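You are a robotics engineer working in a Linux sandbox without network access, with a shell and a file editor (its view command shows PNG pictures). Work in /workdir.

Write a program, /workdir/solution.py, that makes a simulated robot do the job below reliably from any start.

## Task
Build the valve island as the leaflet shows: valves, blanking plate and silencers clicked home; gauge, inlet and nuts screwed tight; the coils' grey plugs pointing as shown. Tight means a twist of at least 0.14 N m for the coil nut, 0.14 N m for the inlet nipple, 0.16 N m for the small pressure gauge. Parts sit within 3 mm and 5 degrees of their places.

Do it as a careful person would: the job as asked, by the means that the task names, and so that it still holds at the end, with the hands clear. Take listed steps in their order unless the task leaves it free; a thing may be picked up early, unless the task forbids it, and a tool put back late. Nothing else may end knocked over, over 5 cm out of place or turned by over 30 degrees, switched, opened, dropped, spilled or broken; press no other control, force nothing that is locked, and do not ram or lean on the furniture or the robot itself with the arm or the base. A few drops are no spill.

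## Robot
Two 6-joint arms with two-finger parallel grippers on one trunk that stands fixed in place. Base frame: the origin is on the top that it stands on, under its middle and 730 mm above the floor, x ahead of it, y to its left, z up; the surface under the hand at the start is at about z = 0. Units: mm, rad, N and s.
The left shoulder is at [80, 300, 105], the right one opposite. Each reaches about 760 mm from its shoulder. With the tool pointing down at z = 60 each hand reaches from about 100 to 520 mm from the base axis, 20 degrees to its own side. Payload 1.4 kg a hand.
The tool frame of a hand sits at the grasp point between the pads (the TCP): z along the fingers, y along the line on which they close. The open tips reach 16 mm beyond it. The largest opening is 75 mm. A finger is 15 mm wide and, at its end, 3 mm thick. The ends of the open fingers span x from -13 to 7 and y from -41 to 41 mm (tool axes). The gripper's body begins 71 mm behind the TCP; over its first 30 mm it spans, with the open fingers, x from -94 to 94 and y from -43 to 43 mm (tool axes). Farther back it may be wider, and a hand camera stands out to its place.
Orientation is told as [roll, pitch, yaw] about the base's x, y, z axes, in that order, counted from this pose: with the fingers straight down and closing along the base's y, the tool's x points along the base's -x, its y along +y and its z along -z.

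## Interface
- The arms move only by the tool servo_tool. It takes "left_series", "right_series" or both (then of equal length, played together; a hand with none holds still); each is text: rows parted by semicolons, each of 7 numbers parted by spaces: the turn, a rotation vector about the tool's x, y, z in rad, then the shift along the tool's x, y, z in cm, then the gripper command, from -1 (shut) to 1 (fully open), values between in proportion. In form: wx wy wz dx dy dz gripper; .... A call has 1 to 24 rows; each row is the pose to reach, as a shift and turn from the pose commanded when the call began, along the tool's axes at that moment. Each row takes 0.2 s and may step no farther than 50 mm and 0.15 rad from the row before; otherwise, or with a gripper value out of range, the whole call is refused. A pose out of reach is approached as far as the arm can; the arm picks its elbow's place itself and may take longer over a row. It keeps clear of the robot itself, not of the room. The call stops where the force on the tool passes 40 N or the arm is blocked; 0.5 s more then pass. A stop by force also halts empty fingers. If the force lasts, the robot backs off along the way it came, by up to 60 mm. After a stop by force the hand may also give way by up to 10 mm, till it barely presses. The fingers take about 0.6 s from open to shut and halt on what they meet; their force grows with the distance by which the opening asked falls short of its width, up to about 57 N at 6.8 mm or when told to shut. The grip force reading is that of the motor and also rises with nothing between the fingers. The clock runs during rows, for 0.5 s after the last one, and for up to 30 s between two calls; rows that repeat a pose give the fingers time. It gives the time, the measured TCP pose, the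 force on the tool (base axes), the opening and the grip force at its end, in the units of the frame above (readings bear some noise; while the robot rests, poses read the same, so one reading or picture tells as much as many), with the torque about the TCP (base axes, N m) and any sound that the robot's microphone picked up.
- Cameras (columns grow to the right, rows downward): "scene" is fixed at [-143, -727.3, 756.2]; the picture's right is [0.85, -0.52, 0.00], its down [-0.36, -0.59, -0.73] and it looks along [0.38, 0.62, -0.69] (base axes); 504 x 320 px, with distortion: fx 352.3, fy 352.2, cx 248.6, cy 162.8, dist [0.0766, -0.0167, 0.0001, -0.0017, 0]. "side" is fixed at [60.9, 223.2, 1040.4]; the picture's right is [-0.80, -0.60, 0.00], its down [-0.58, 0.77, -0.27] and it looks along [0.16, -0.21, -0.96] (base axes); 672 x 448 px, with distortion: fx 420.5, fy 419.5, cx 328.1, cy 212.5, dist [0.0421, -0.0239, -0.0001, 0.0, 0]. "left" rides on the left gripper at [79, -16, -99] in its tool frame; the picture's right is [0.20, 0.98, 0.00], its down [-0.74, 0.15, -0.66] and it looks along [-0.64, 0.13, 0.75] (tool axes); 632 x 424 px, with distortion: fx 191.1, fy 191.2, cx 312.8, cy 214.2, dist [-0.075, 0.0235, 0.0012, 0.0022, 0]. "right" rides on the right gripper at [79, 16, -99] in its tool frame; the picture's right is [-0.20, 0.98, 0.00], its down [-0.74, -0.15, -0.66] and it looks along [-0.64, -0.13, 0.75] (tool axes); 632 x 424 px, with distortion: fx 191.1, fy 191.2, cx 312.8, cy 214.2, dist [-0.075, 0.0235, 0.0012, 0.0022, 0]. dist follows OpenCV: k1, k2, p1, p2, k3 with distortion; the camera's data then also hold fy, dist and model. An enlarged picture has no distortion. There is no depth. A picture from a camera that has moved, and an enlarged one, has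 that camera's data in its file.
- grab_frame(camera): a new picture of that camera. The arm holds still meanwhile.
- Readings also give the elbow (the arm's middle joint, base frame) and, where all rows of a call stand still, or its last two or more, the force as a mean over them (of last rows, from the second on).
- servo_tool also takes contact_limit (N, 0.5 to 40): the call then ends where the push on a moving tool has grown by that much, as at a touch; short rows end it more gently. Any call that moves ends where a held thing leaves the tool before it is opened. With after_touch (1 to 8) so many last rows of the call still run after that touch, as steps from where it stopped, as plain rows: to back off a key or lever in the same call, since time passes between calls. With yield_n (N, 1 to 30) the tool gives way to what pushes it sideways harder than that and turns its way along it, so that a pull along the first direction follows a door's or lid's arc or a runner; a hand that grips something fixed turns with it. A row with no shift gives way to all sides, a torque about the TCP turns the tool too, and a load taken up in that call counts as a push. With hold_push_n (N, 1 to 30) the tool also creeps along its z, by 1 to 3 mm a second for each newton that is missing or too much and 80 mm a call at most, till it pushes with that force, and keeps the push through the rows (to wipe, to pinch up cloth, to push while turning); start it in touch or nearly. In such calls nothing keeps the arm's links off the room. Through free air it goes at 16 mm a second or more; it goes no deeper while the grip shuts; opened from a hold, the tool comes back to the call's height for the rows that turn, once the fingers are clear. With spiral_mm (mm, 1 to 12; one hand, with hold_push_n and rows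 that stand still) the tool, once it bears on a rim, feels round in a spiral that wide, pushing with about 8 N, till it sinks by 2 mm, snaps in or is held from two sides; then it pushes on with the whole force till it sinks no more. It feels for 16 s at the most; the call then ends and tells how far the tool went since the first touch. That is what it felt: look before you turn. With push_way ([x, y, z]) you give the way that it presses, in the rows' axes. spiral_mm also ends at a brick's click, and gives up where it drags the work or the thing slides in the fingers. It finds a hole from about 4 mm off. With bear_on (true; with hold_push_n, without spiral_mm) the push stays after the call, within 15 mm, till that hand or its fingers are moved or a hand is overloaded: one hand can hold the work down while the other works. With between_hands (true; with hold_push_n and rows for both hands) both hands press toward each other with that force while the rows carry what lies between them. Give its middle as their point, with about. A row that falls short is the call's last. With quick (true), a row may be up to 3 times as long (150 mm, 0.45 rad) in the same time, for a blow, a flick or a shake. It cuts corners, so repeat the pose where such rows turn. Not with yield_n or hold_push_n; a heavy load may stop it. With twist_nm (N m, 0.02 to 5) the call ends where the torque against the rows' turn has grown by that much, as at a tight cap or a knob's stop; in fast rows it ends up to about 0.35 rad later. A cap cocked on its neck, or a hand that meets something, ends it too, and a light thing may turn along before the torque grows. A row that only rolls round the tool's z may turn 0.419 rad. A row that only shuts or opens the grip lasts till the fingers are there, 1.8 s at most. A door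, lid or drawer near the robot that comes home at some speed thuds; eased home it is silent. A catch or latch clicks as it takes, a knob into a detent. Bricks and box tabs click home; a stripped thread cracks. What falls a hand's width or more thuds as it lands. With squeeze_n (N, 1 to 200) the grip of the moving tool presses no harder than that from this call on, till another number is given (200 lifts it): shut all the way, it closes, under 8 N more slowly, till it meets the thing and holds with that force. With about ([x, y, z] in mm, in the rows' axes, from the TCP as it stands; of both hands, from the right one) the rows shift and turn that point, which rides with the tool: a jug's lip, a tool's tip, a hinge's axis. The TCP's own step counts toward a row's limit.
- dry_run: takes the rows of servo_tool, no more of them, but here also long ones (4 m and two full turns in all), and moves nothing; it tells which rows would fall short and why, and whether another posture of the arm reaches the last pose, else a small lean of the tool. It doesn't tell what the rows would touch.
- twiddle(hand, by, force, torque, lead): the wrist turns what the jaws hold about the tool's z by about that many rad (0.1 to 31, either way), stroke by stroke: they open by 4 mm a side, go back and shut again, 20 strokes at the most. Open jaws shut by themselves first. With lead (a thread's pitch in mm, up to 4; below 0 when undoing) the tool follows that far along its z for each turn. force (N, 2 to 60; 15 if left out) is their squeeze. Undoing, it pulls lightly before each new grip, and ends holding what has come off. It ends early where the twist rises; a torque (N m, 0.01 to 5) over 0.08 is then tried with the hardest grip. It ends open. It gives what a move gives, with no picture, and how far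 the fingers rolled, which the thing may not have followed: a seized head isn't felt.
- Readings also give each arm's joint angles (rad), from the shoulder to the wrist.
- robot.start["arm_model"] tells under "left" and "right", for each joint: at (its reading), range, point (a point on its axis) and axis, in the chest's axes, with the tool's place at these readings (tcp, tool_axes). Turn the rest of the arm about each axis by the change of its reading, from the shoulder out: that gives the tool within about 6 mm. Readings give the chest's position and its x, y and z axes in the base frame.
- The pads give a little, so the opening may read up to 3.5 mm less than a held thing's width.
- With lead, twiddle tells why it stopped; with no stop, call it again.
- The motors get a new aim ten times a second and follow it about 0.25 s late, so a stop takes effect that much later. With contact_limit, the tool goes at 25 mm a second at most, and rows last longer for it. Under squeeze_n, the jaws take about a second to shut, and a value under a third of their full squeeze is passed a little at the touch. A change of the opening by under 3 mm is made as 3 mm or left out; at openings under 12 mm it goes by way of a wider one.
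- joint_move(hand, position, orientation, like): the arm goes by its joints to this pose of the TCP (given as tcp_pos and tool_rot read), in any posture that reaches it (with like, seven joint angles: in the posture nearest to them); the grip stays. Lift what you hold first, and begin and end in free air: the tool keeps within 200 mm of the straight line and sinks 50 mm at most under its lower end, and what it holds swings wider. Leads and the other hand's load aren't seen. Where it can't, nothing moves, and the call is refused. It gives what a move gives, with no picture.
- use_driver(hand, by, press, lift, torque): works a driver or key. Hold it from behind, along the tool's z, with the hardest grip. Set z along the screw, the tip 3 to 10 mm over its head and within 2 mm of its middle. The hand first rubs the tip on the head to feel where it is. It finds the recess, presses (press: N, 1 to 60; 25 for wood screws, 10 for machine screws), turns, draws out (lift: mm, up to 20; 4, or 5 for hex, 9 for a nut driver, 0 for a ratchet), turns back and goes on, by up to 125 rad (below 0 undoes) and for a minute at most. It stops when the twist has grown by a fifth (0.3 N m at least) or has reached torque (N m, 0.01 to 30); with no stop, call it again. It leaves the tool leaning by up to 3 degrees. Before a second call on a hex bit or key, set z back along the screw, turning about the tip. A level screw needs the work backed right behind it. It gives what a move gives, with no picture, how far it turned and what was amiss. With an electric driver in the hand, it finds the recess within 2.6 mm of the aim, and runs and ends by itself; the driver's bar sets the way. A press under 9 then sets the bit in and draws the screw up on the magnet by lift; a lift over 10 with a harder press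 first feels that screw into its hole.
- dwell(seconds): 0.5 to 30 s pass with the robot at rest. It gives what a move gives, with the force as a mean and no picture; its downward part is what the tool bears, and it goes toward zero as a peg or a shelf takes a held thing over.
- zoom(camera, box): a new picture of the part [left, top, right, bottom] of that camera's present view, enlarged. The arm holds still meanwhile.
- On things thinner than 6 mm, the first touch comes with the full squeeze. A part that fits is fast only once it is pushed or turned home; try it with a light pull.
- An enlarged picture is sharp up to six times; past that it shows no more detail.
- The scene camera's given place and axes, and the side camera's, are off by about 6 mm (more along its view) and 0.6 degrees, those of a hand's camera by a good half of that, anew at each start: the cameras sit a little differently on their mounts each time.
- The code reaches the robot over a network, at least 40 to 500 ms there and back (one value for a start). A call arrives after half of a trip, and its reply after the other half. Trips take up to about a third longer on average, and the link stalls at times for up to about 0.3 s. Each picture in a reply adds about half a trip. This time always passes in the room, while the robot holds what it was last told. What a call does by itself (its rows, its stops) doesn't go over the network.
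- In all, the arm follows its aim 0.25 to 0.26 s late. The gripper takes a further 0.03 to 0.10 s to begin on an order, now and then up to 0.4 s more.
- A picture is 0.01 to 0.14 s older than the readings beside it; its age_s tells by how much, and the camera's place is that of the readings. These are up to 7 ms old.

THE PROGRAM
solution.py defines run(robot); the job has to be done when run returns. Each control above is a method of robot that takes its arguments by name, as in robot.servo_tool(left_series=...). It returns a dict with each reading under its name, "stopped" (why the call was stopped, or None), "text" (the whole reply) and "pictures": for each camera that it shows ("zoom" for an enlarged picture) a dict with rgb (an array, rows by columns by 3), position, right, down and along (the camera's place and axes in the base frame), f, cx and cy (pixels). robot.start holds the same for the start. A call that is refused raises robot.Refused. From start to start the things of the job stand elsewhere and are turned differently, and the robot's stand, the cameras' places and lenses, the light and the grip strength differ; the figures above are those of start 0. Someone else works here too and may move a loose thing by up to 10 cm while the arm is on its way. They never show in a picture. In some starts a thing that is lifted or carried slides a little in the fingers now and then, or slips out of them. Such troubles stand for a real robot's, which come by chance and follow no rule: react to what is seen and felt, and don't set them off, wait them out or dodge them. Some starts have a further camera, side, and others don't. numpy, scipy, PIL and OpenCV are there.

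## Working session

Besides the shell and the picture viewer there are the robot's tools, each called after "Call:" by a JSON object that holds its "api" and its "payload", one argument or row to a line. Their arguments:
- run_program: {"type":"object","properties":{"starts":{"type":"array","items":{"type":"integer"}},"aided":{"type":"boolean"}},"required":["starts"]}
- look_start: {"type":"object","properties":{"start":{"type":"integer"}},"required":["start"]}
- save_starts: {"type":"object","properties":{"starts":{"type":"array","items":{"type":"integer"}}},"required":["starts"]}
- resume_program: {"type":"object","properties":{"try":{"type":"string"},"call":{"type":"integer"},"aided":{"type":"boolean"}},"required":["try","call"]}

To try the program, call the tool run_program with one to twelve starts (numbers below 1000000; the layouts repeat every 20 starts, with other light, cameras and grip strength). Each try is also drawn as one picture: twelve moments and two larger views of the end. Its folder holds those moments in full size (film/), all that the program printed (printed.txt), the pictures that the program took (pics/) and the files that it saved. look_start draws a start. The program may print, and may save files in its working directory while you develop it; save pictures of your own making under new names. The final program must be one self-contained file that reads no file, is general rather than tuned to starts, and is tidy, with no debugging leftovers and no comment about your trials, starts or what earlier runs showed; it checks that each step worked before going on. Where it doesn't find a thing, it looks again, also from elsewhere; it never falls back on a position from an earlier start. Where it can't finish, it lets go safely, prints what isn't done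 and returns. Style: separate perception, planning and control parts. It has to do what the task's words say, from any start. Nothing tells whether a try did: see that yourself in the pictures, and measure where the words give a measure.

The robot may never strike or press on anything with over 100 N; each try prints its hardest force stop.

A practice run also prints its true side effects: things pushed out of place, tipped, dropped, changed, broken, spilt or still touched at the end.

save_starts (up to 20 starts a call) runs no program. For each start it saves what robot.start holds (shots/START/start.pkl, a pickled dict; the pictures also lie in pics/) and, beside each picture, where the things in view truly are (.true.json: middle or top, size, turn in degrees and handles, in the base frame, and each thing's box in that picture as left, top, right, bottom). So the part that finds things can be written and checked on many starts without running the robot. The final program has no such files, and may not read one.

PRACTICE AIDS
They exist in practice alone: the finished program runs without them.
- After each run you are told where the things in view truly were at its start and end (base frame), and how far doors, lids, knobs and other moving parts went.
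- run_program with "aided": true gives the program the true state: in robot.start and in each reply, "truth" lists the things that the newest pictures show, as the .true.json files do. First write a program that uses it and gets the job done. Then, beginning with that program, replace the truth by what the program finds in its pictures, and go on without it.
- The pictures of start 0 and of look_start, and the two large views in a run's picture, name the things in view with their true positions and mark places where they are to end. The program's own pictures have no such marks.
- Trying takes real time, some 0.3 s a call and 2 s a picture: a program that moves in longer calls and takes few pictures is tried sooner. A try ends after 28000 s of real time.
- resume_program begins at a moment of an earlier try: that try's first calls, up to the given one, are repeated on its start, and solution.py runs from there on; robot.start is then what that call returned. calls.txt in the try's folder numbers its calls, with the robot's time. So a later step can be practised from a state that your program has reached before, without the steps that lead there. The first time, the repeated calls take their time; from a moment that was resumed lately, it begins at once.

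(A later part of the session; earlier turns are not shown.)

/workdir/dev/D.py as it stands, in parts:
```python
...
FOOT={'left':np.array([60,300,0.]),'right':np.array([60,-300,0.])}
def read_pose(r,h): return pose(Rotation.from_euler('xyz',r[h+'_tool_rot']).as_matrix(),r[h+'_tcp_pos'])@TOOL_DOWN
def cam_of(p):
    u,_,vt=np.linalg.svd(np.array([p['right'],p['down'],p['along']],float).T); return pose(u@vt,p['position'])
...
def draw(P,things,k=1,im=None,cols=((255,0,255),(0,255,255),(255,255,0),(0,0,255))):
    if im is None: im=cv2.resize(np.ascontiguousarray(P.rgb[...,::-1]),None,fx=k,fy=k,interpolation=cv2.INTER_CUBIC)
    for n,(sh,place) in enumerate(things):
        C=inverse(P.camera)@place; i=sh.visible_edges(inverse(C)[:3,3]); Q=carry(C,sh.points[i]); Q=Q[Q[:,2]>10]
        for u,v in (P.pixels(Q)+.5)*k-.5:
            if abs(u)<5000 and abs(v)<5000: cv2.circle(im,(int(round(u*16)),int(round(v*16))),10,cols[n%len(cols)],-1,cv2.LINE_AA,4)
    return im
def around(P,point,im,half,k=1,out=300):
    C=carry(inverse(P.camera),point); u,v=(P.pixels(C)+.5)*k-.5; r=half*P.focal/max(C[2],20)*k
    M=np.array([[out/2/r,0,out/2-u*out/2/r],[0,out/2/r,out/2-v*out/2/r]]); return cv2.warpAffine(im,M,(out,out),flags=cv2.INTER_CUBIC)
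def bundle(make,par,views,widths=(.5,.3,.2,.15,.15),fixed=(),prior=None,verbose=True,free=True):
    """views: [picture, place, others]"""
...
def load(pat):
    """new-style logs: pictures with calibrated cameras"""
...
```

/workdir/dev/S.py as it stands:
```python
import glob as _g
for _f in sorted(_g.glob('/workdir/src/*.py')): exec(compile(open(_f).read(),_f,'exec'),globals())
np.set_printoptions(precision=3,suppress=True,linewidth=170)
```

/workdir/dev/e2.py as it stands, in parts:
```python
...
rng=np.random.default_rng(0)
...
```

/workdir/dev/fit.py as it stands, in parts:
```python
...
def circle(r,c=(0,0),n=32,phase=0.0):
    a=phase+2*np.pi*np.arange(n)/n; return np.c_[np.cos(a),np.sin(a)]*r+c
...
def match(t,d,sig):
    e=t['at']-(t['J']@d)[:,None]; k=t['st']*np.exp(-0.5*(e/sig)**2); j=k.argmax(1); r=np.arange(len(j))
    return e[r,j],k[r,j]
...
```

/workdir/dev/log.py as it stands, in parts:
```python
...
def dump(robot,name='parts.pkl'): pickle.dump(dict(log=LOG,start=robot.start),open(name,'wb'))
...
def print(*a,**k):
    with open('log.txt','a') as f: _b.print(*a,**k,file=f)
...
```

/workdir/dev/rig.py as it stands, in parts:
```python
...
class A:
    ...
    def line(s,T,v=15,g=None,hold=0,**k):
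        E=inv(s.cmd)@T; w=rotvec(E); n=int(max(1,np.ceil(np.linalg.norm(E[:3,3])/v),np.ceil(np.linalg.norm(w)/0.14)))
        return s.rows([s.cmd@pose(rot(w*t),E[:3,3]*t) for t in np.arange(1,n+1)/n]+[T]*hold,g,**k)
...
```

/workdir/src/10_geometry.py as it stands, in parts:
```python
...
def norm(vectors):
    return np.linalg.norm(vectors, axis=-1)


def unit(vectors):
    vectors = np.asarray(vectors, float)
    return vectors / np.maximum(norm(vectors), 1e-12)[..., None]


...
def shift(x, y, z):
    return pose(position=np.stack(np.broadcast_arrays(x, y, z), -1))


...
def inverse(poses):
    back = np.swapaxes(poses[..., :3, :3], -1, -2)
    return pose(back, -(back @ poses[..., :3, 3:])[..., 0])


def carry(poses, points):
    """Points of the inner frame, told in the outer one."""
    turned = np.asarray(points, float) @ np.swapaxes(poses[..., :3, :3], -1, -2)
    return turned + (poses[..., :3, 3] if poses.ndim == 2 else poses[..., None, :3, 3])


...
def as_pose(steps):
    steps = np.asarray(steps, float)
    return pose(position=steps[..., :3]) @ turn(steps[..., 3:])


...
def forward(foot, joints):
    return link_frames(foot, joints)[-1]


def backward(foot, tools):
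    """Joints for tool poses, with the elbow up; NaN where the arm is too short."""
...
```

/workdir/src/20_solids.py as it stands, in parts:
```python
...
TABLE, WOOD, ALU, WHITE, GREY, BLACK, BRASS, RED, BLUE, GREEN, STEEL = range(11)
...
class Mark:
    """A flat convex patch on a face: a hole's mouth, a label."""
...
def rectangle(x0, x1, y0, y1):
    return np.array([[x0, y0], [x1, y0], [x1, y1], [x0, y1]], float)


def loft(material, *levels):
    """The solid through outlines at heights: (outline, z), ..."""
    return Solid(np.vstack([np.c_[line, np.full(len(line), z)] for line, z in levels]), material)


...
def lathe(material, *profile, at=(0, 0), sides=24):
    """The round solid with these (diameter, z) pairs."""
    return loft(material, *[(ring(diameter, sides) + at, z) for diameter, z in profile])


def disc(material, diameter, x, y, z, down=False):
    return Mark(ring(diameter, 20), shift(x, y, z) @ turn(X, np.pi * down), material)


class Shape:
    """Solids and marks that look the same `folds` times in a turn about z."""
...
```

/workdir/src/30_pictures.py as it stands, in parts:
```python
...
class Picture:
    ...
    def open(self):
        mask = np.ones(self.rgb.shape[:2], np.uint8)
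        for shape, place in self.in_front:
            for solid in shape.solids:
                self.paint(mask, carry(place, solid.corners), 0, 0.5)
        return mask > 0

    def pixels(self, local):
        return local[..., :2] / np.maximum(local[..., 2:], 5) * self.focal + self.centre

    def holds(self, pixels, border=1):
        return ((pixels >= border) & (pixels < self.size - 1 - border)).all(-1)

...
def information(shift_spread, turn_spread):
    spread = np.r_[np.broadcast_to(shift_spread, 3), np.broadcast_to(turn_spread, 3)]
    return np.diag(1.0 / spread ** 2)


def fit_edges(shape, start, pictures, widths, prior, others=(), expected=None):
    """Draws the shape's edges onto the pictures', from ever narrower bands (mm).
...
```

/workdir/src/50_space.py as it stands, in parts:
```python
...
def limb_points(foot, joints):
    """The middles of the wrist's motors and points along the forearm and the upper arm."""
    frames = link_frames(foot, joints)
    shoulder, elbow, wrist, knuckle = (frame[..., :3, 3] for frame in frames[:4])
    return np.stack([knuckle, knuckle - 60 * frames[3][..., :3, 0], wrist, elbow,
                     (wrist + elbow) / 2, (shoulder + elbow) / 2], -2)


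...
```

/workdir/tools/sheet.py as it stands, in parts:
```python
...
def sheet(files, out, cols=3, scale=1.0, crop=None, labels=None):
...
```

```bash
cd /workdir; cat dev/D.py; cat tools/sheet.py tools/truth.py; ls runs/011_start49 runs/011_start49/film; cat runs/011_start49/log.txt; ls shots/0 shots/0/pics
```

```text
"""dev helpers"""
import sys,pickle,glob,time; sys.path[:0]=['/workdir/tools','/workdir/dev']
from S import *
import S as SRC
from sheet import sheet
from truth import truth
FOOT={'left':np.array([60,300,0.]),'right':np.array([60,-300,0.])}
def read_pose(r,h): return pose(Rotation.from_euler('xyz',r[h+'_tool_rot']).as_matrix(),r[h+'_tcp_pos'])@TOOL_DOWN
def cam_of(p):
    u,_,vt=np.linalg.svd(np.array([p['right'],p['down'],p['along']],float).T); return pose(u@vt,p['position'])
def load_old(pat):
    out=[]
    for f in sorted(glob.glob(pat)):
        D=pickle.load(open(f,'rb')); L=D['log']
        for l in L:
            l['run']=f; l['start']=D['start']
            if l['pic']['rgb'].ndim<3: l['pic']['rgb']=cv2.imdecode(l['pic']['rgb'],1)
        for h in('left','right'):
            ls=[l for l in L if l['hand']==h]
            if not ls: continue
            g=white_balance([D['start']['pictures'][h]['rgb']]+[l['pic']['rgb'] for l in ls[:12]])
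            for l in ls:
                l['P']=P=Picture(l['pic'],cam_of(l['pic']),g); l['T']=read_pose(l['r'],h); l['q']=backward(FOOT[h],l['T'])
                gap=l['r'][h+'_finger_gap']; P.in_front=[(Shape(finger_solids(gap),spacing=20),inverse(P.camera)@l['T'])]
        out+=L
    return out
def draw(P,things,k=1,im=None,cols=((255,0,255),(0,255,255),(255,255,0),(0,0,255))):
    if im is None: im=cv2.resize(np.ascontiguousarray(P.rgb[...,::-1]),None,fx=k,fy=k,interpolation=cv2.INTER_CUBIC)
    for n,(sh,place) in enumerate(things):
        C=inverse(P.camera)@place; i=sh.visible_edges(inverse(C)[:3,3]); Q=carry(C,sh.points[i]); Q=Q[Q[:,2]>10]
        for u,v in (P.pixels(Q)+.5)*k-.5:
            if abs(u)<5000 and abs(v)<5000: cv2.circle(im,(int(round(u*16)),int(round(v*16))),10,cols[n%len(cols)],-1,cv2.LINE_AA,4)
    return im
def around(P,point,im,half,k=1,out=300):
    C=carry(inverse(P.camera),point); u,v=(P.pixels(C)+.5)*k-.5; r=half*P.focal/max(C[2],20)*k
    M=np.array([[out/2/r,0,out/2-u*out/2/r],[0,out/2/r,out/2-v*out/2/r]]); return cv2.warpAffine(im,M,(out,out),flags=cv2.INTER_CUBIC)
def bundle(make,par,views,widths=(.5,.3,.2,.15,.15),fixed=(),prior=None,verbose=True,free=True):
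    """views: [picture, place, others]"""
    par=dict(par); names=[k for k in par if k not in fixed]; prior=information(20,.3) if prior is None else prior
    for w in widths:
        sh=make(par,None); dP=[]
        for k in names:
            q=dict(par); q[k]+=0.001; s2=make(q,sh.counts); dP.append((s2.points-sh.points)/0.001)
        dP=np.array(dP); n=len(names); terms=[EdgeMatch(sh,v[1],v[0],w,v[2]) for v in views]
        for t in terms:
            if t.length: t.rates=np.c_[t.rates,np.einsum('knj,nj->nk',dP[:,t.shown],t.pull)]
        d=[np.zeros(6) for v in views]; x=np.zeros(n)
        for _ in range(5):
            Hs=np.eye(n)/2**2; bs=-x/2**2; keep=[]; scs=[]
            for t,di in zip(terms,d):
                if not t.length: keep.append(None); continue
                H,b,m=t.equations(np.r_[di,x]); scs.append(m/t.length)
                A=np.linalg.inv(H[:6,:6]+prior); b[:6]-=prior@di; Hs+=H[6:,6:]-H[6:,:6]@A@H[:6,6:]; bs+=b[6:]-H[6:,:6]@A@b[:6]; keep.append((A,H[:6,6:],b[:6]))
            dx=np.linalg.solve(Hs,bs); x+=dx
            for di,kp in zip(d,keep):
                if kp: di+=kp[0]@(kp[2]-kp[1]@dx)
        if free:
            for v,di in zip(views,d): v[1]=v[1]@as_pose(di)
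        for k,xi in zip(names,x): par[k]+=xi
    if verbose: print(round(np.mean(scs),3),{k:round(float(par[k]),2) for k in names})
    return par
def load(pat):
    """new-style logs: pictures with calibrated cameras"""
    out=[]
    for f in sorted(glob.glob(pat)):
        D=pickle.load(open(f,'rb')); res=[l for l in D['log'] if l['tag']=='result'][-1]; L=[l for l in D['log'] if 'pic' in l]
        s=int(f.split('start')[1].split('/')[0])
        for l in L: l['pic']['rgb']=cv2.imdecode(l['pic']['rgb'],1)
        for i,h in enumerate(('left','right')):
            ls=[l for l in L if l['hand']==h]; g=white_balance([l['pic']['rgb'] for l in ls[:14]])
            for l in ls:
                l.update(run=f,s=s,res=res,i=i); l['q']=backward(FOOT[h],read_pose(l['r'],h)); l['T']=forward(FOOT[h],l['q']+res['errors'][i])
                l['P']=P=Picture(l['pic'],l['T']@res['mounts'][i],g); P.in_front=[(Shape(finger_solids(l['r'][h+'_finger_gap']),spacing=50),inverse(res['mounts'][i]))]
        out+=L
    return out
import sys, cv2, numpy as np
def sheet(files, out, cols=3, scale=1.0, crop=None, labels=None):
    ims=[]
    for i,f in enumerate(files):
        im=cv2.imread(f) if isinstance(f,str) else f
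        if im is None: im=np.zeros((50,50,3),np.uint8)
        if crop: im=im[crop[1]:crop[3],crop[0]:crop[2]]
        im=cv2.resize(im,None,fx=scale,fy=scale,interpolation=cv2.INTER_CUBIC if scale>1 else cv2.INTER_AREA)
        lab=labels[i] if labels else (f[-30:] if isinstance(f,str) else str(i))
        im=im.copy()
        cv2.putText(im,lab,(3,14),cv2.FONT_HERSHEY_SIMPLEX,0.45,(0,255,255),1)
        ims.append(im)
    h=max(i.shape[0] for i in ims); w=max(i.shape[1] for i in ims)
    rows=(len(ims)+cols-1)//cols
    S=np.zeros((rows*h,cols*w,3),np.uint8)
    for k,im in enumerate(ims):
        S[k//cols*h:k//cols*h+im.shape[0],k%cols*w:k%cols*w+im.shape[1]]=im
    cv2.imwrite(out,S)
if __name__=='__main__':
    sheet(sys.argv[4:],sys.argv[1],int(sys.argv[2]),float(sys.argv[3]))
import json,glob
def truth(s):
    T={}
    for f in glob.glob(f'/workdir/shots/{s}/pics/*.true.json'):
        for t in json.load(open(f))['things']:
            T[(t['name'],tuple(t['centre']))]=t
    return [T[k] for k in sorted(T)]
runs/011_start49:
calls.txt
film
film.png
log.txt
parts.pkl
pics
printed.txt
solution.py

runs/011_start49/film:
00_0s.png
01_17s.png
02_28s.png
03_52s.png
04_73s.png
05_91s.png
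06_105s.png
07_128s.png
08_150s.png
09_181s.png
10_204s.png
11_230s.png
left mount [ 3.903 -0.217 -4.736 -0.004  0.001  0.003]
right mount [ 3.319 -2.156 -2.331 -0.003  0.004  0.002]
[np.float64(0.85), np.float64(0.9)] [array([306.,  33.,   4.]), array([295.,  79.,  13.])]
242
  0.75 [ 1.2  2.3 -0.8] [ 0.014 -0.007  0.   ] 0.88
  0.82 [-0.5 -1.6  1.4] [-0.017  0.007  0.006] 0.79
  0.74 [-0.5  3.8 -1.5] [0.002 0.001 0.004] 0.86
  0.87 [-1.8 -0.3 -1.9] [-0.002  0.01  -0.   ] 0.87
  0.85 [-1.9 -0.9 -1.5] [-0.006  0.003 -0.002] 0.91
no path
  0.78 [1.9 3.3 1. ] [-0.017  0.009 -0.002] 0.29
  0.85 [1.4 0.2 0.9] [-0.008  0.001 -0.005] 0.77
  0.77 [ 0.1  2.7 -2.5] [0.01  0.01  0.005] 0.71
  0.77 [-1.5  1.5 -1.7] [0.003 0.002 0.001] 0.83
184
  0.77 [2.6 0.9 1.2] [-0.01  -0.004 -0.006] 0.89
  0.87 [-1.7 -1.  -2.7] [ 0.021  0.005 -0.003] 0.58
  0.79 [ 0.2 -1.1  0.3] [-0.014 -0.003 -0.   ] 0.85
  0.85 [ 2.3 -0.5  0.5] [ 0.016 -0.003  0.   ] 0.71
  0.74 [ 0.8 -2.4  1.9] [ 0.011  0.008 -0.005] 0.53
  0.75 [-1.4  3.3  2.4] [ 0.008  0.002 -0.   ] 0.69
  0.74 [-0.5  2.5  0.6] [ 0.015  0.006 -0.002] 0.68
  0.85 [-1.3  0.2 -2.2] [0.011 0.002 0.007] 0.55
  0.81 [-0.2  1.2  1.3] [0.011 0.002 0.001] 0.85
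  0.78 [-0.9  1.6  2.6] [ 0.003 -0.001 -0.003] 0.75
[0.86 0.76 0.61 0.69 0.81 0.84 0.78 0.34 0.71 0.74 0.83 0.59 0.47 0.43 0.66 0.55 0.67 0.78 0.54 0.84 0.75]
[array([-0.002,  0.   ,  0.003,  0.034,  0.01 , -0.005]), array([-0.007,  0.003,  0.005,  0.063,  0.039,  0.009])] [293.913  45.114   0.   ] 0.7002404861329659
[-1.237  0.283  0.359 -0.001  0.    -0.001]
[-0.949 -0.163  0.591  0.     0.002  0.   ]
shots/0:
pics
start.pkl

shots/0/pics:
000_left.json
000_left.png
000_left.true.json
000_right.json
000_right.png
000_right.true.json
000_scene.json
000_scene.png
000_scene.true.json
000_side.json
000_side.png
000_side.true.json
```

View /workdir/runs/011_start49/film.png

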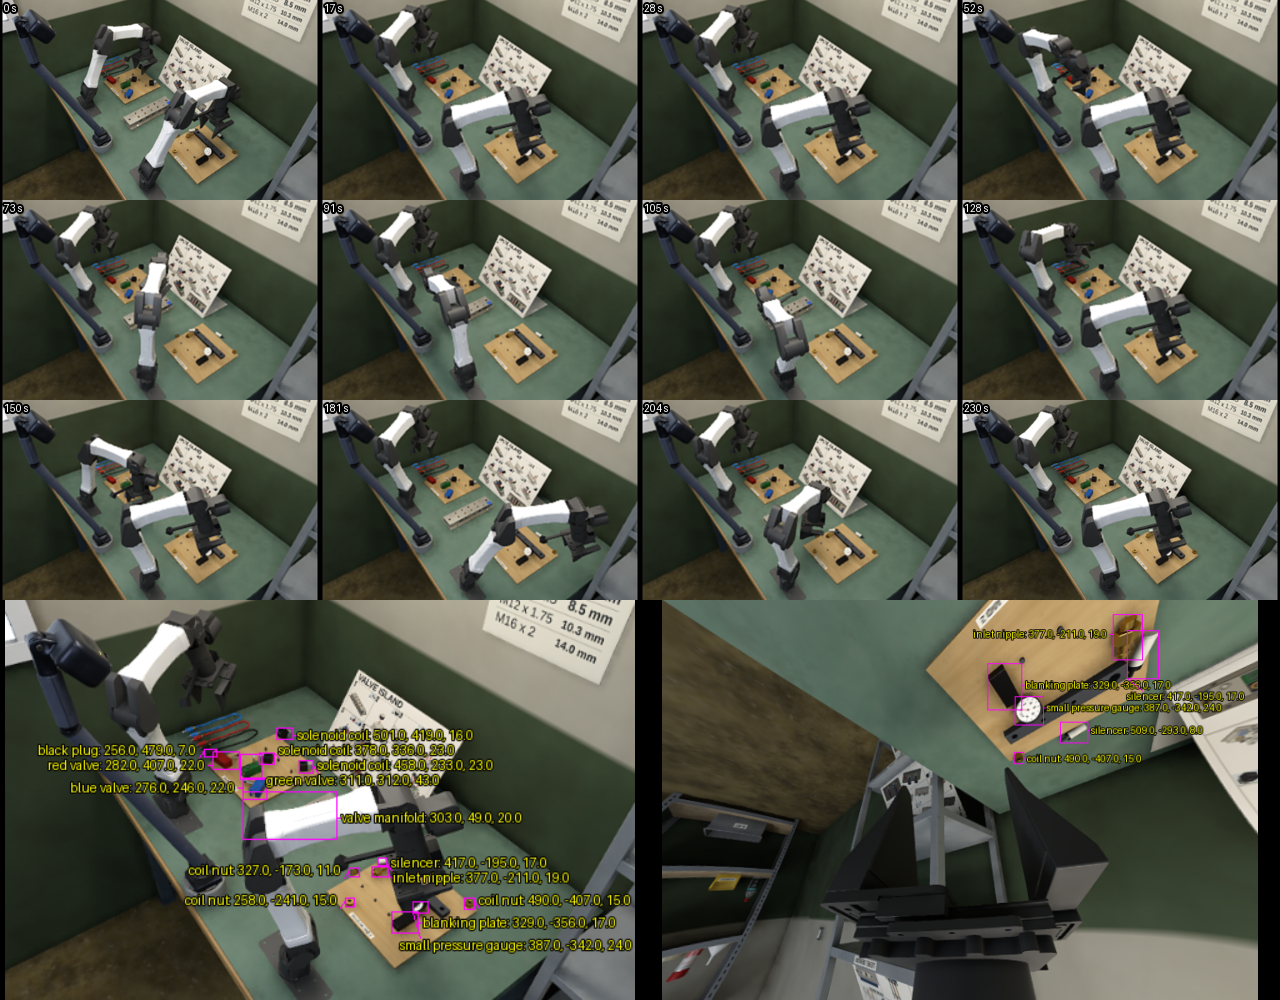

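```bash
cd /workdir; cat runs/011_start49/printed.txt | cut -c1-600 | head -30; head -5 runs/011_start49/calls.txt | cut -c1-300; python - <<'E'
import sys; sys.path.insert(0,'dev')
from D import *
np.set_printoptions(precision=2,suppress=True,linewidth=170)
D=pickle.load(open('runs/011_start49/parts.pkl','rb'))
for l in D['log']:
    if 'r' not in l: continue
    t=l['r']['text']
    h=l['hand']; q=backward(FOOT[h],read_pose(l['r'],h))
    if 'leant' in t or 'reach' in t or l['r']['stopped']:
        print(l['tag'],h,q,l['aim'],limb_points(FOOT[h],q)[[0,2,3]].round().tolist(),forward(FOOT[h],q)[:3,3]); print('   ',t[:260].replace('\n',' | '))
E
```

```text
1 2.8 s servo_tool
2 5.5 s servo_tool
3 7.9 s servo_tool
4 9.3 s servo_tool
5 9.3 s zoom
survey left [0.86 0.26 1.4  1.34 0.36 0.07] [0.86 0.26 1.4  1.34 0.36 0.07] [[288.0, 562.0, 325.0], [281.0, 555.0, 399.0], [118.0, 366.0, 360.0]] [316.3 509.2 164.2]
    time_s: 120.7 | left_tcp_pos: [316.3, 509.2, 164.2] | left_tool_rot: [-0.354, -0.164, 0.792] | left_contact_force: [1.0, 0.9, 0.3] | left_moment: [0.0, 0.03, -0.01] | left_finger_gap: 75.0 | left_grip_force: 0.1 | left_joint angles: [-0.855, 0.26, 0.0, 1.398, 1.342, 1.208, 
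survey left [ 1.16 -0.12  1.91  1.37  0.34 -1.67] [ 1.16 -0.14  1.92  1.37  0.34 -1.67] [[156.0, 518.0, 299.0], [156.0, 519.0, 373.0], [55.0, 288.0, 367.0]] [245.6 481.9 156.7]
    time_s: 125.2 | left_tcp_pos: [245.6, 481.9, 156.7] | left_tool_rot: [0.045, 0.337, 2.832] | left_contact_force: [0.2, 0.4, 0.4] | left_mean force: [0.31, 0.86, 0.63] | left_moment: [0.0, 0.02, 0.02] | left_finger_gap: 75.0 | left_grip_force: 0.1 | left_joint angles: [-1.155,
survey right [-0.69  0.51  1.16  1.43 -0.46  1.76] [-0.69  0.51  1.16  1.43 -0.46  1.76] [[371.0, -555.0, 298.0], [368.0, -553.0, 372.0], [175.0, -394.0, 335.0]] [ 453.  -476.   169.4]
    time_s: 191.6 | left_tcp_pos: [248.1, 402.8, 243.3] | left_tool_rot: [0.002, -0.405, 0.497] | left_contact_force: [0.2, -0.1, -0.6] | left_moment: [0.02, 0.0, 0.02] | left_finger_gap: 75.0 | left_grip_force: 0.1 | left_joint angles: [-0.499, -0.305, 0.0, 1.6, 1.442, 1.573, 
```

```bash
cd /workdir; python - <<'E'
import json
t=json.load(open('shots/9/pics/000_scene.true.json'))
print(t.keys())
for x in t['things']: print({k:v for k,v in x.items() if k!='box'})
E
```

```text
dict_keys(['time_s', 'things'])
{'name': 'valve manifold', 'centre': [303.0, 49.0, 20.0], 'size': [292.0, 100.0, 40.0], 'yaw': 1.0, 'tilt': 0, 'foot_top_z': [0.0, 40.0]}
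{'name': 'solenoid coil', 'centre': [378.0, 336.0, 23.0], 'size': [24.0, 44.0, 28.0], 'yaw': 41.0, 'tilt': 0, 'foot_top_z': [9.0, 37.0]}
{'name': 'solenoid coil', 'centre': [501.0, 419.0, 16.0], 'size': [24.0, 44.0, 28.0], 'yaw': -95.0, 'tilt': 22, 'foot_top_z': [-6.0, 38.0]}
{'name': 'solenoid coil', 'centre': [458.0, 233.0, 23.0], 'size': [24.0, 44.0, 28.0], 'yaw': -121.0, 'tilt': 0, 'foot_top_z': [9.0, 37.0]}
{'name': 'blue valve', 'centre': [276.0, 246.0, 22.0], 'size': [25.0, 58.0, 67.0], 'yaw': 129.0, 'tilt': 90, 'foot_top_z': [9.0, 34.0]}
{'name': 'coil nut', 'centre': [258.0, -241.0, 15.0], 'size': [21.0, 21.0, 12.0], 'yaw': -82.0, 'tilt': 0, 'foot_top_z': [9.0, 21.0]}
{'name': 'red valve', 'centre': [282.0, 407.0, 22.0], 'size': [25.0, 58.0, 67.0], 'yaw': 9.0, 'tilt': 90, 'foot_top_z': [9.0, 34.0]}
{'name': 'coil nut', 'centre': [327.0, -173.0, 11.0], 'size': [21.0, 21.0, 12.0], 'yaw': -27.0, 'tilt': 38, 'foot_top_z': [-2.0, 25.0]}
{'name': 'green valve', 'centre': [311.0, 312.0, 43.0], 'size': [25.0, 58.0, 67.0], 'yaw': -88.0, 'tilt': 0, 'foot_top_z': [9.0, 76.0]}
{'name': 'coil nut', 'centre': [490.0, -407.0, 15.0], 'size': [21.0, 21.0, 12.0], 'yaw': 67.0, 'tilt': 0, 'foot_top_z': [9.0, 21.0]}
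{'name': 'blanking plate', 'centre': [329.0, -356.0, 17.0], 'size': [25.0, 58.0, 16.0], 'yaw': -91.0, 'tilt': 0, 'foot_top_z': [9.0, 25.0]}
{'name': 'silencer', 'centre': [509.0, -293.0, 8.0], 'size': [16.0, 16.0, 50.0], 'yaw': 14.0, 'tilt': 91, 'foot_top_z': [-2.0, 18.0]}
{'name': 'silencer', 'centre': [417.0, -195.0, 17.0], 'size': [16.0, 16.0, 50.0], 'yaw': -116.0, 'tilt': 91, 'foot_top_z': [7.0, 27.0]}
{'name': 'inlet nipple', 'centre': [377.0, -211.0, 19.0], 'size': [23.0, 20.0, 42.0], 'yaw': 83.0, 'tilt': 90, 'foot_top_z': [9.0, 29.0]}
{'name': 'small pressure gauge', 'centre': [387.0, -342.0, 24.0], 'size': [40.0, 40.0, 35.0], 'yaw': 18.0, 'tilt': 47, 'foot_top_z': [-5.0, 53.0]}
{'name': 'valve board', 'centre': [356.0, 314.0, 10.0], 'size': [250.0, 260.0, 19.0], 'yaw': -88.0, 'tilt': 0, 'foot_top_z': [0.0, 19.0]}
```

```bash
cd /workdir; python - <<'E'
import sys,re; sys.path.insert(0,'dev')
from D import *
np.set_printoptions(precision=2,suppress=True,linewidth=170)
D=pickle.load(open('runs/011_start49/parts.pkl','rb'))
prev=None
for l in D['log']:
    if 'r' not in l: continue
    t=l['r']['text']; h=l['hand']; q=backward(FOOT[h],read_pose(l['r'],h))
    if 'leant' in t or 'reach' in t or l['r']['stopped']:
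        print(l['tag'],h,'from',prev,'to',q); print('   ',[x for x in t.split('\n') if not re.match(r'(left|right|chest|time)[_ ]\w+.*: [\[\d]',x)])
    prev=q
print(D['start']['text'][-900:])
E
cat runs/011_start49/calls.txt | sed -n '70,84p'; ls runs/011_start49/pics | head -3
```

```text
survey left from [0.65 0.39 1.17 1.31 0.3  0.07] to [0.86 0.26 1.4  1.34 0.36 0.07]
    ['the left forearm leant on something, up to 19 N', 'stops so far: 1', 'stopped in row 5 (left hand): the arm was blocked; the commanded pose is now the measured one']
survey left from [0.86 0.26 1.4  1.34 0.36 0.07] to [ 1.16 -0.12  1.91  1.37  0.34 -1.67]
    ['the left forearm leant on something, up to 6 N', 'stops so far: 1']
survey right from [-0.65  0.4   1.4   1.33 -0.63  1.65] to [-0.69  0.51  1.16  1.43 -0.46  1.76]
    ['the right forearm leant on something, up to 14 N', 'stops so far: 2', 'stopped in row 5 (right hand): the arm was blocked (forearm on something outside); the commanded pose is now the measured one']
time_s: 0.0
left_tcp_pos: [397.6, 296.0, 112.6]
left_tool_rot: [-0.005, 0.01, 0.0]
left_contact_force: [-0.3, -0.2, 0.3]
left_moment: [-0.01, -0.02, 0.01]
left_finger_gap: 75.0
left_grip_force: 0.0
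left_joint angles: [0.009, 0.438, 0.0, 1.339, 1.375, 1.566, 0.007]
left_elbow: [192.0, 299.1, 344.0]
right_tcp_pos: [398.8, -296.3, 119.8]
right_tool_rot: [0.007, 0.025, -0.002]
right_contact_force: [-0.3, -0.3, 0.6]
right_moment: [0.02, 0.02, 0.04]
right_finger_gap: 75.0
right_grip_force: 0.0
right_joint angles: [0.007, 0.459, 0.0, 1.283, 1.422, 1.564, 0.009]
right_elbow: [197.0, -298.9, 342.0]
chest position: [-0.2, 0.1, 104.9]
chest axes: [[1.0, 0.0, 0.0], [0.0, 1.0, 0.0], [0.0, 0.0, 1.0]]
70 127.6 s servo_tool
71 127.7 s zoom
72 129.7 s servo_tool
73 129.8 s zoom
74 132.6 s servo_tool
75 132.7 s zoom
76 134.9 s servo_tool
77 134.9 s zoom
78 137.4 s servo_tool
79 137.4 s zoom
80 142.7 s servo_tool
81 142.8 s zoom
82 148.3 s servo_tool
83 150.4 s servo_tool
84 150.5 s zoom
000_left.json
000_left.png
000_right.json
```

View /workdir/runs/011_start49/film/07_128s.png

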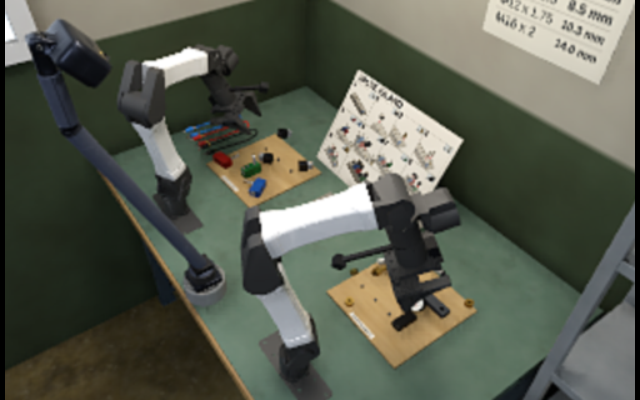

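```bash
cd /workdir; cat > /tmp/ortho.py <<'E'
import sys; sys.path.insert(0,'dev')
from D import *
def ortho(p,x0=-150,x1=950,y0=-900,y1=900,c=4,z=0):
    xs=np.arange(x1,x0,-c); ys=np.arange(y1,y0,-c)
    G=np.stack(list(np.meshgrid(xs,ys,indexing='ij'))+[np.full((len(xs),len(ys)),z)],-1).astype(float)
    L=carry(inverse(cam_of(p)),G.reshape(-1,3))
    uv,_=cv2.projectPoints(L,np.zeros(3),np.zeros(3),np.array([[p['f'],0,p['cx']],[0,p.get('fy',p['f']),p['cy']],[0,0,1.]]),np.array(p.get('dist',[0,0,0,0,0]),float))
    uv=uv.reshape(len(xs),len(ys),2).astype(np.float32); uv[(L[:,2]<.5*norm(L)).reshape(uv.shape[:2])]=-9
    im=cv2.remap(np.ascontiguousarray(p['rgb'][...,::-1]),uv,None,cv2.INTER_LINEAR)
    for y in(-700,-600,600,700): cv2.line(im,((y1-y)//c,0),((y1-y)//c,1000),(255,0,255),1)
    for x in(600,700,800): cv2.line(im,(0,(x1-x)//c),(1000,(x1-x)//c),(255,0,255),1)
    return im
ims=[];lab=[]
for s in range(0,20,2):
    D=pickle.load(open(f'shots/{s}/start.pkl','rb'))
    ims.append(ortho(D['pictures']['scene'])); lab.append(f'{s} scene')
for s in (0,1,3,5,7,9):
    D=pickle.load(open(f'shots/{s}/start.pkl','rb'))
    if 'side' in D['pictures'] and len(ims)<12: ims.append(ortho(D['pictures']['side'])); lab.append(f'{s} side')
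sheet(ims,'/tmp/a.png',3,1,labels=lab)
E
python /tmp/ortho.py
```

```text
(no output)
```

View /tmp/a.png

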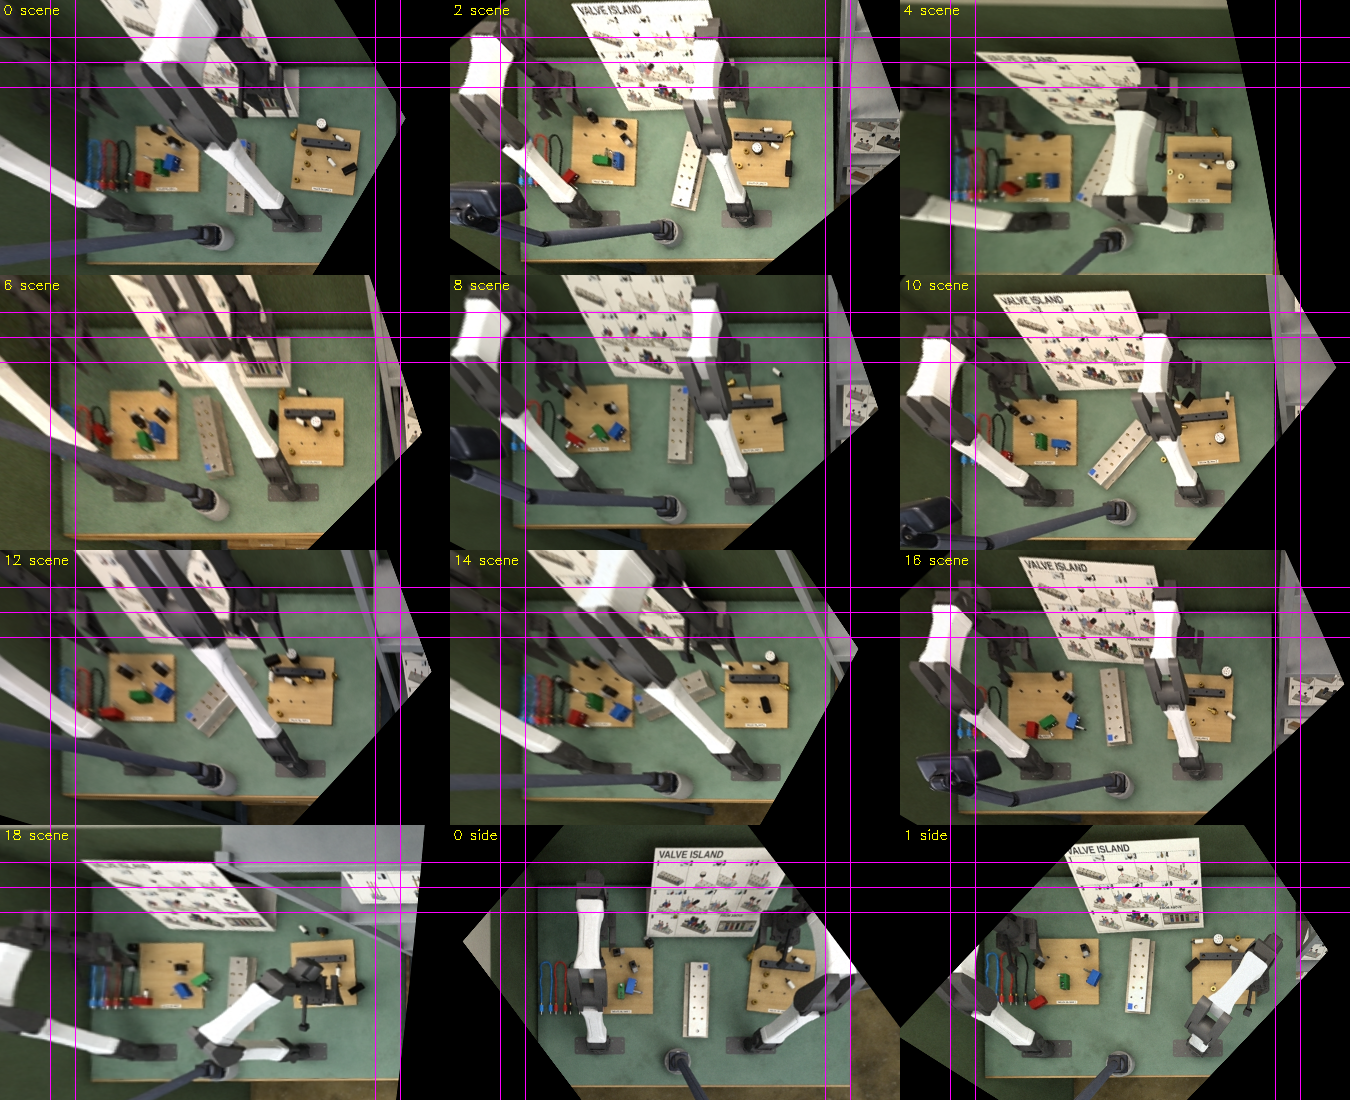

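```bash
cd /workdir
cat dev/m_man.py; cat > /tmp/v.py <<'E'
import sys; sys.path.insert(0,'dev')
from D import *
L=load('runs/011_start49/parts.pkl')
ims=[np.ascontiguousarray(l['P'].rgb[...,::-1]) for l in L if l['tag']=='detail']+[np.ascontiguousarray(l['P'].rgb[...,::-1]) for l in L if l['tag']=='cal'][:1]
sheet(ims,'/tmp/a.png',2,1)
E
python /tmp/v.py
```

```text
import sys; sys.path[:0]=['dev']
from D import *
meta=pickle.load(open('dev/cal_meta.pkl','rb'))
L=load_old('runs/005_start*/cal.pkl')
par=dict(fl=145.5,fw=49.6,f0=7,bl=141.7,bw=33.7,h=32,di=14.4,xi=124,dg=10.5,xg=-121.7,t0=112.2,t1=136.1,t2=-32,t3=-14.3,ds=6.7,xs=88.1,ys=21,d=8,d1=5.6,c=38.8,dh=3.5,hs=40,x0=-75,pitch=42,y=15,z0=0)
def make(p,counts=None):
    S=[prism(ALU,rectangle(-p['fl'],p['fl'],-p['fw'],p['fw']),p['z0'],p['f0']),prism(ALU,rectangle(-p['bl'],p['bl'],-p['bw'],p['bw']),p['f0'],p['h'])]
    M=[disc(STEEL,p['di'],p['xi'],0,p['h']),disc(STEEL,p['dg'],p['xg'],0,p['h']),Mark(rectangle(p['t0'],p['t1'],p['t2'],p['t3']),shift(0,0,p['h']),BLUE)]
    for s in(-1,1):
        M.append(disc(STEEL,p['ds'],p['xs'],s*p['ys'],p['h']))
        for k in range(4):
            at=(p['x0']+k*p['pitch'],s*p['y']); S.append(lathe(BRASS,(p['d'],p['h']),(p['d'],p['c']),(p['d1'],p['hs']),at=at,sides=16)); M.append(disc(STEEL,p['dh'],*at,p['hs']))
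    return Shape(S,M,4.0,counts=counts)
V=[[l['P'],l['P'].camera@m['C']@shift(0,0,1),[]] for l,m in zip(L,meta) if m['sc']>.6][::2]; print(len(V))
par=bundle(make,par,V,(.8,.5,.4,.4,.3,.3),fixed=('hs','pitch','x0','z0'))
par=bundle(make,par,V,(.4,.4,.3,.3),fixed=('hs','pitch','x0'))
```

View /tmp/a.png

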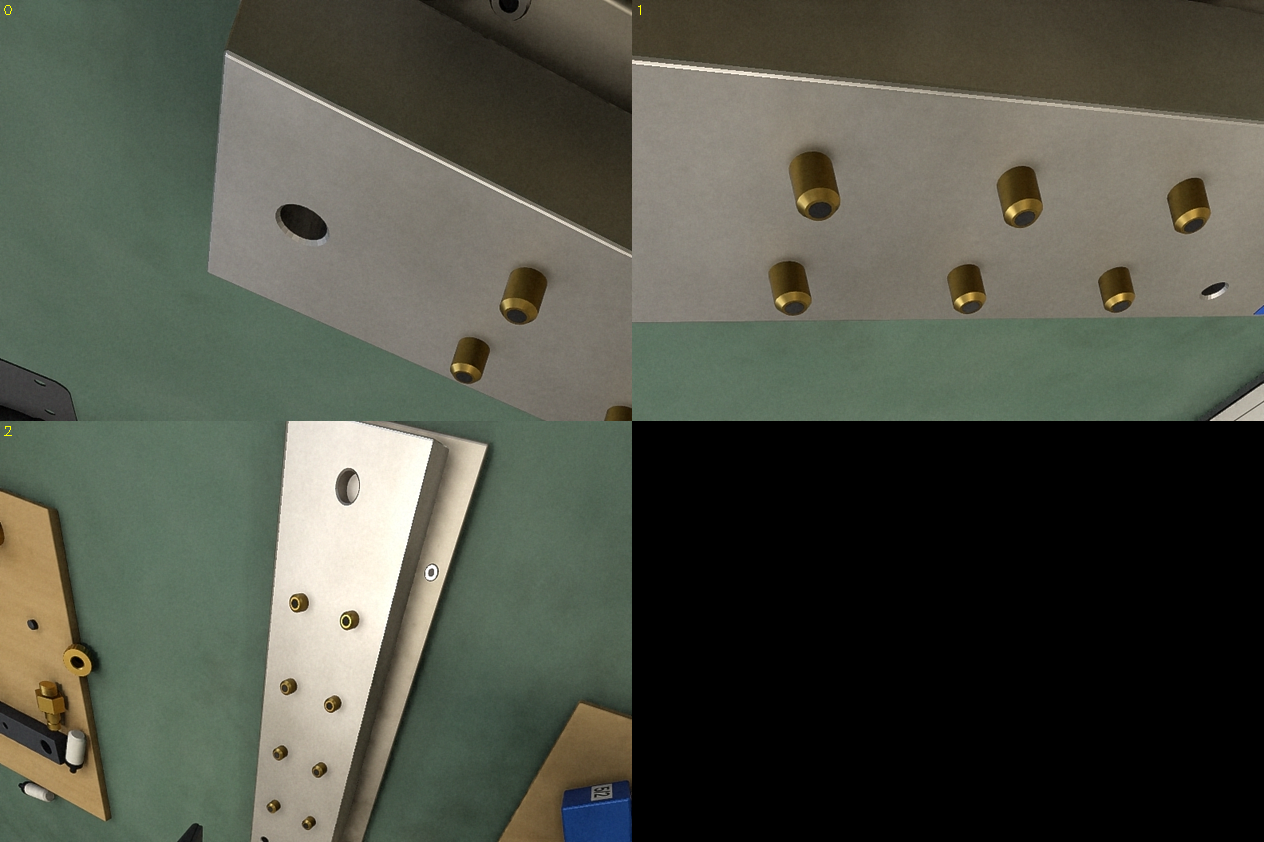

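```bash
cd /workdir; cat > dev/m_man.py <<'E'
import sys; sys.path[:0]=['dev']
from D import *
np.set_printoptions(precision=3,suppress=True,linewidth=170)
L=[l for l in load('runs/011_start49/parts.pkl') if l['tag'] in('cal','detail','over')]
par=dict(fl=146,fw=50,f0=7,bl=142,bw=34,b=.8,h=32,di=14.4,xi=124,dg=10.5,xg=-121.7,t0=112.2,t1=136.1,t2=-32,t3=-14.3,ds=6.7,xs=88.1,ys=21,d=8,d1=5.6,c=38.8,dh=3.5,hs=40,x0=-75,pitch=42,y=15,z0=0,ch=1.2)
def block(mat,l,w,z0,z1,b): return loft(mat,(rectangle(-l,l,-w,w),z0),(rectangle(-l,l,-w,w),z1-b),(rectangle(b-l,l-b,b-w,w-b),z1))
def make(p,counts=None):
    S=[block(ALU,p['fl'],p['fw'],p['z0'],p['f0'],p['b']),block(ALU,p['bl'],p['bw'],p['f0'],p['h'],p['b'])]
    M=[disc(STEEL,p['di'],p['xi'],0,p['h']),disc(STEEL,p['dg'],p['xg'],0,p['h']),Mark(rectangle(p['t0'],p['t1'],p['t2'],p['t3']),shift(0,0,p['h']),BLUE)]
    for s in(-1,1):
        M.append(disc(STEEL,p['ds'],p['xs'],s*p['ys'],p['h']))
        for k in range(4):
            at=(p['x0']+k*p['pitch'],s*p['y']); S.append(lathe(BRASS,(p['d'],p['h']),(p['d'],p['c']),(p['d1'],p['hs']),at=at,sides=16)); M.append(disc(STEEL,p['dh'],*at,p['hs']))
    return Shape(S,M,3.0,counts=counts)
sh=make(par); V=[]; rng=np.random.default_rng(0)
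for l in L:
    st=[l['res']['man']@as_pose(s) for s in np.r_[np.zeros((1,6)),rng.normal(size=(8,6))*[2,2,2,.01,.01,.005]]]
    f=max((fit_edges(sh,s,[l['P']],(3,1.5,.7,.4),information(10,.05)) for s in st),key=lambda f:f.share)
    V.append([l['P'],f.place,[]]); print(l['tag'][0],round(f.share,2),end=' ')
print()
par=bundle(make,par,V,(.5,.4,.3,.3,.25,.25),fixed=('hs','pitch','x0','ch'))
pickle.dump(([v[1] for v in V],par),open('/tmp/man.pkl','wb'))
ims=[draw(v[0],[(make(par),v[1])]) for v,l in zip(V,L) if l['tag']=='detail']+[draw(v[0],[(make(par),v[1])]) for v in V[4:6]]
sheet(ims,'/tmp/a.png',2,1)
E
time python dev/m_man.py
```

```text
o 0.82 o 0.83 c 0.73 c 0.71 c 0.66 c 0.78 c 0.8 c 0.7 c 0.82 c 0.74 c 0.72 c 0.73 c 0.76 c 0.73 c 0.76 c 0.65 c 0.65 c 0.71 c 0.76 c 0.76 c 0.68 d 0.82 d 0.86 
0.868 {'fl': 145.47, 'fw': 49.35, 'f0': 6.43, 'bl': 141.52, 'bw': 33.52, 'b': 0.02, 'h': 31.57, 'di': 13.49, 'xi': 123.16, 'dg': 11.9, 'xg': -122.02, 't0': 112.2, 't1': 136.32, 't2': -32.02, 't3': -14.09, 'ds': 6.21, 'xs': 87.29, 'ys': 20.91, 'd': 7.9, 'd1': 5.79, 'c': 38.52, 'dh': 3.95, 'y': 15.03, 'z0': -6.1}
real	0m11.447s
user	0m12.277s
sys	0m0.080s
```

View /tmp/a.png

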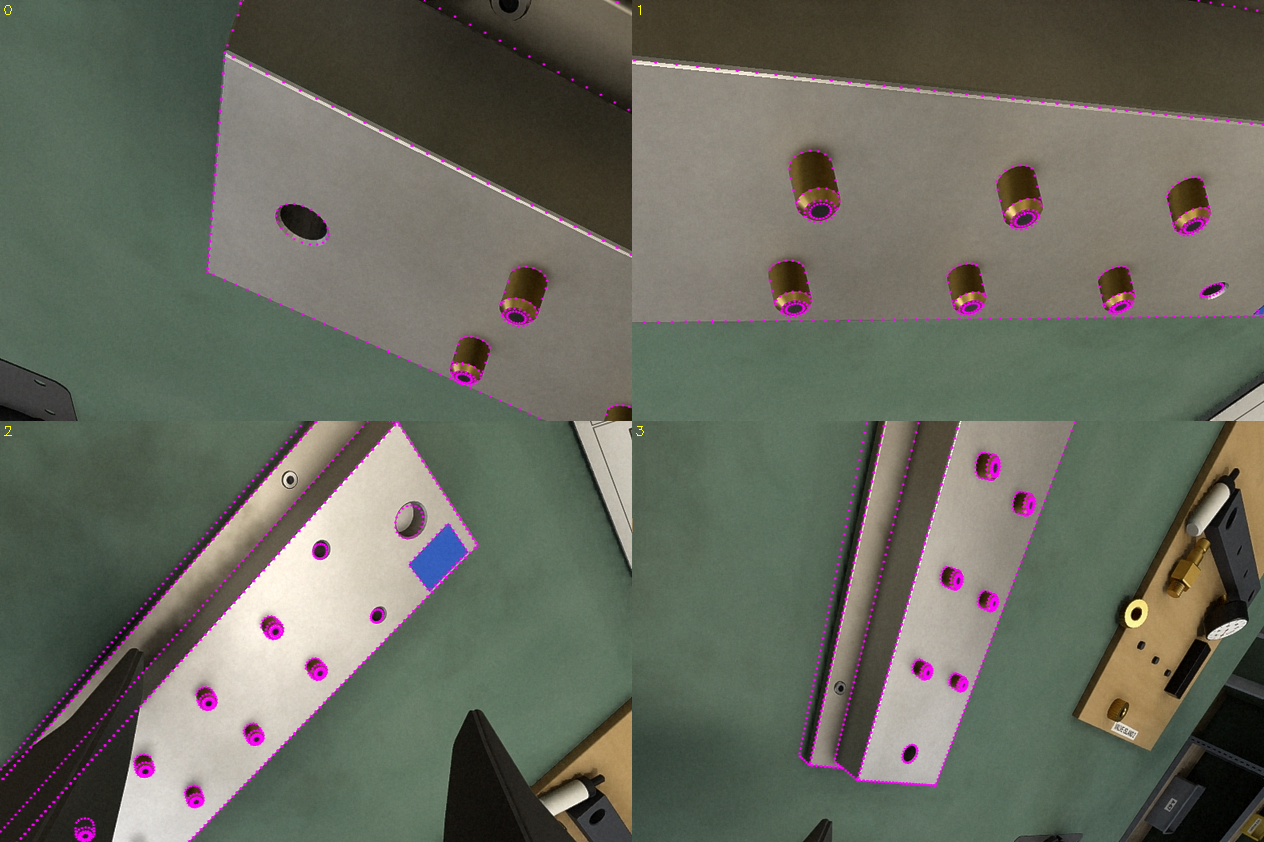

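```bash
cd /workdir; cat > /tmp/v.py <<'E'
import sys; sys.path.insert(0,'dev')
from D import *
L=[l for l in load('runs/011_start49/parts.pkl') if l['tag'] in('cal','detail','over')]
PL,par=pickle.load(open('/tmp/man.pkl','rb'))
C=[]
for l,T in zip(L,PL):
    P=l['P']; eye=carry(inverse(T),P.camera[:3,3])
    for sx in(-1,1):
      for sy in(-1,1):
        p=np.array([146*sx,50*sy,3]); u=unit(eye-p); loc=carry(inverse(P.camera)@T,p)
        if P.holds(P.pixels(loc),25) and loc[2]>30 and max(u[0]*sx,u[1]*sy)>.3: C.append((max(u[0]*sx,u[1]*sy)*P.focal/loc[2],P,T,p))
C.sort(key=lambda c:-c[0]); ims=[]
for _,P,T,p in C[:6]:
    im=around(P,carry(T,p),(255*(P.rgb[...,::-1]/255)**.6).astype(np.uint8),25,1,420)
    c=P.pixels(carry(inverse(P.camera)@T,p)); r=25*P.focal/carry(inverse(P.camera)@T,p)[2]
    for z in(6.4,0,-6):
        uv=(P.pixels(carry(inverse(P.camera)@T,[p[0]*145.5/146,p[1]*49.4/50,z]))-c)*210/r+210; cv2.circle(im,tuple(int(x) for x in uv),2,(255,0,255),-1)
    ims.append(im)
sheet(ims,'/tmp/a.png',3,1)
E
python /tmp/v.py
```

```text
(no output)
```

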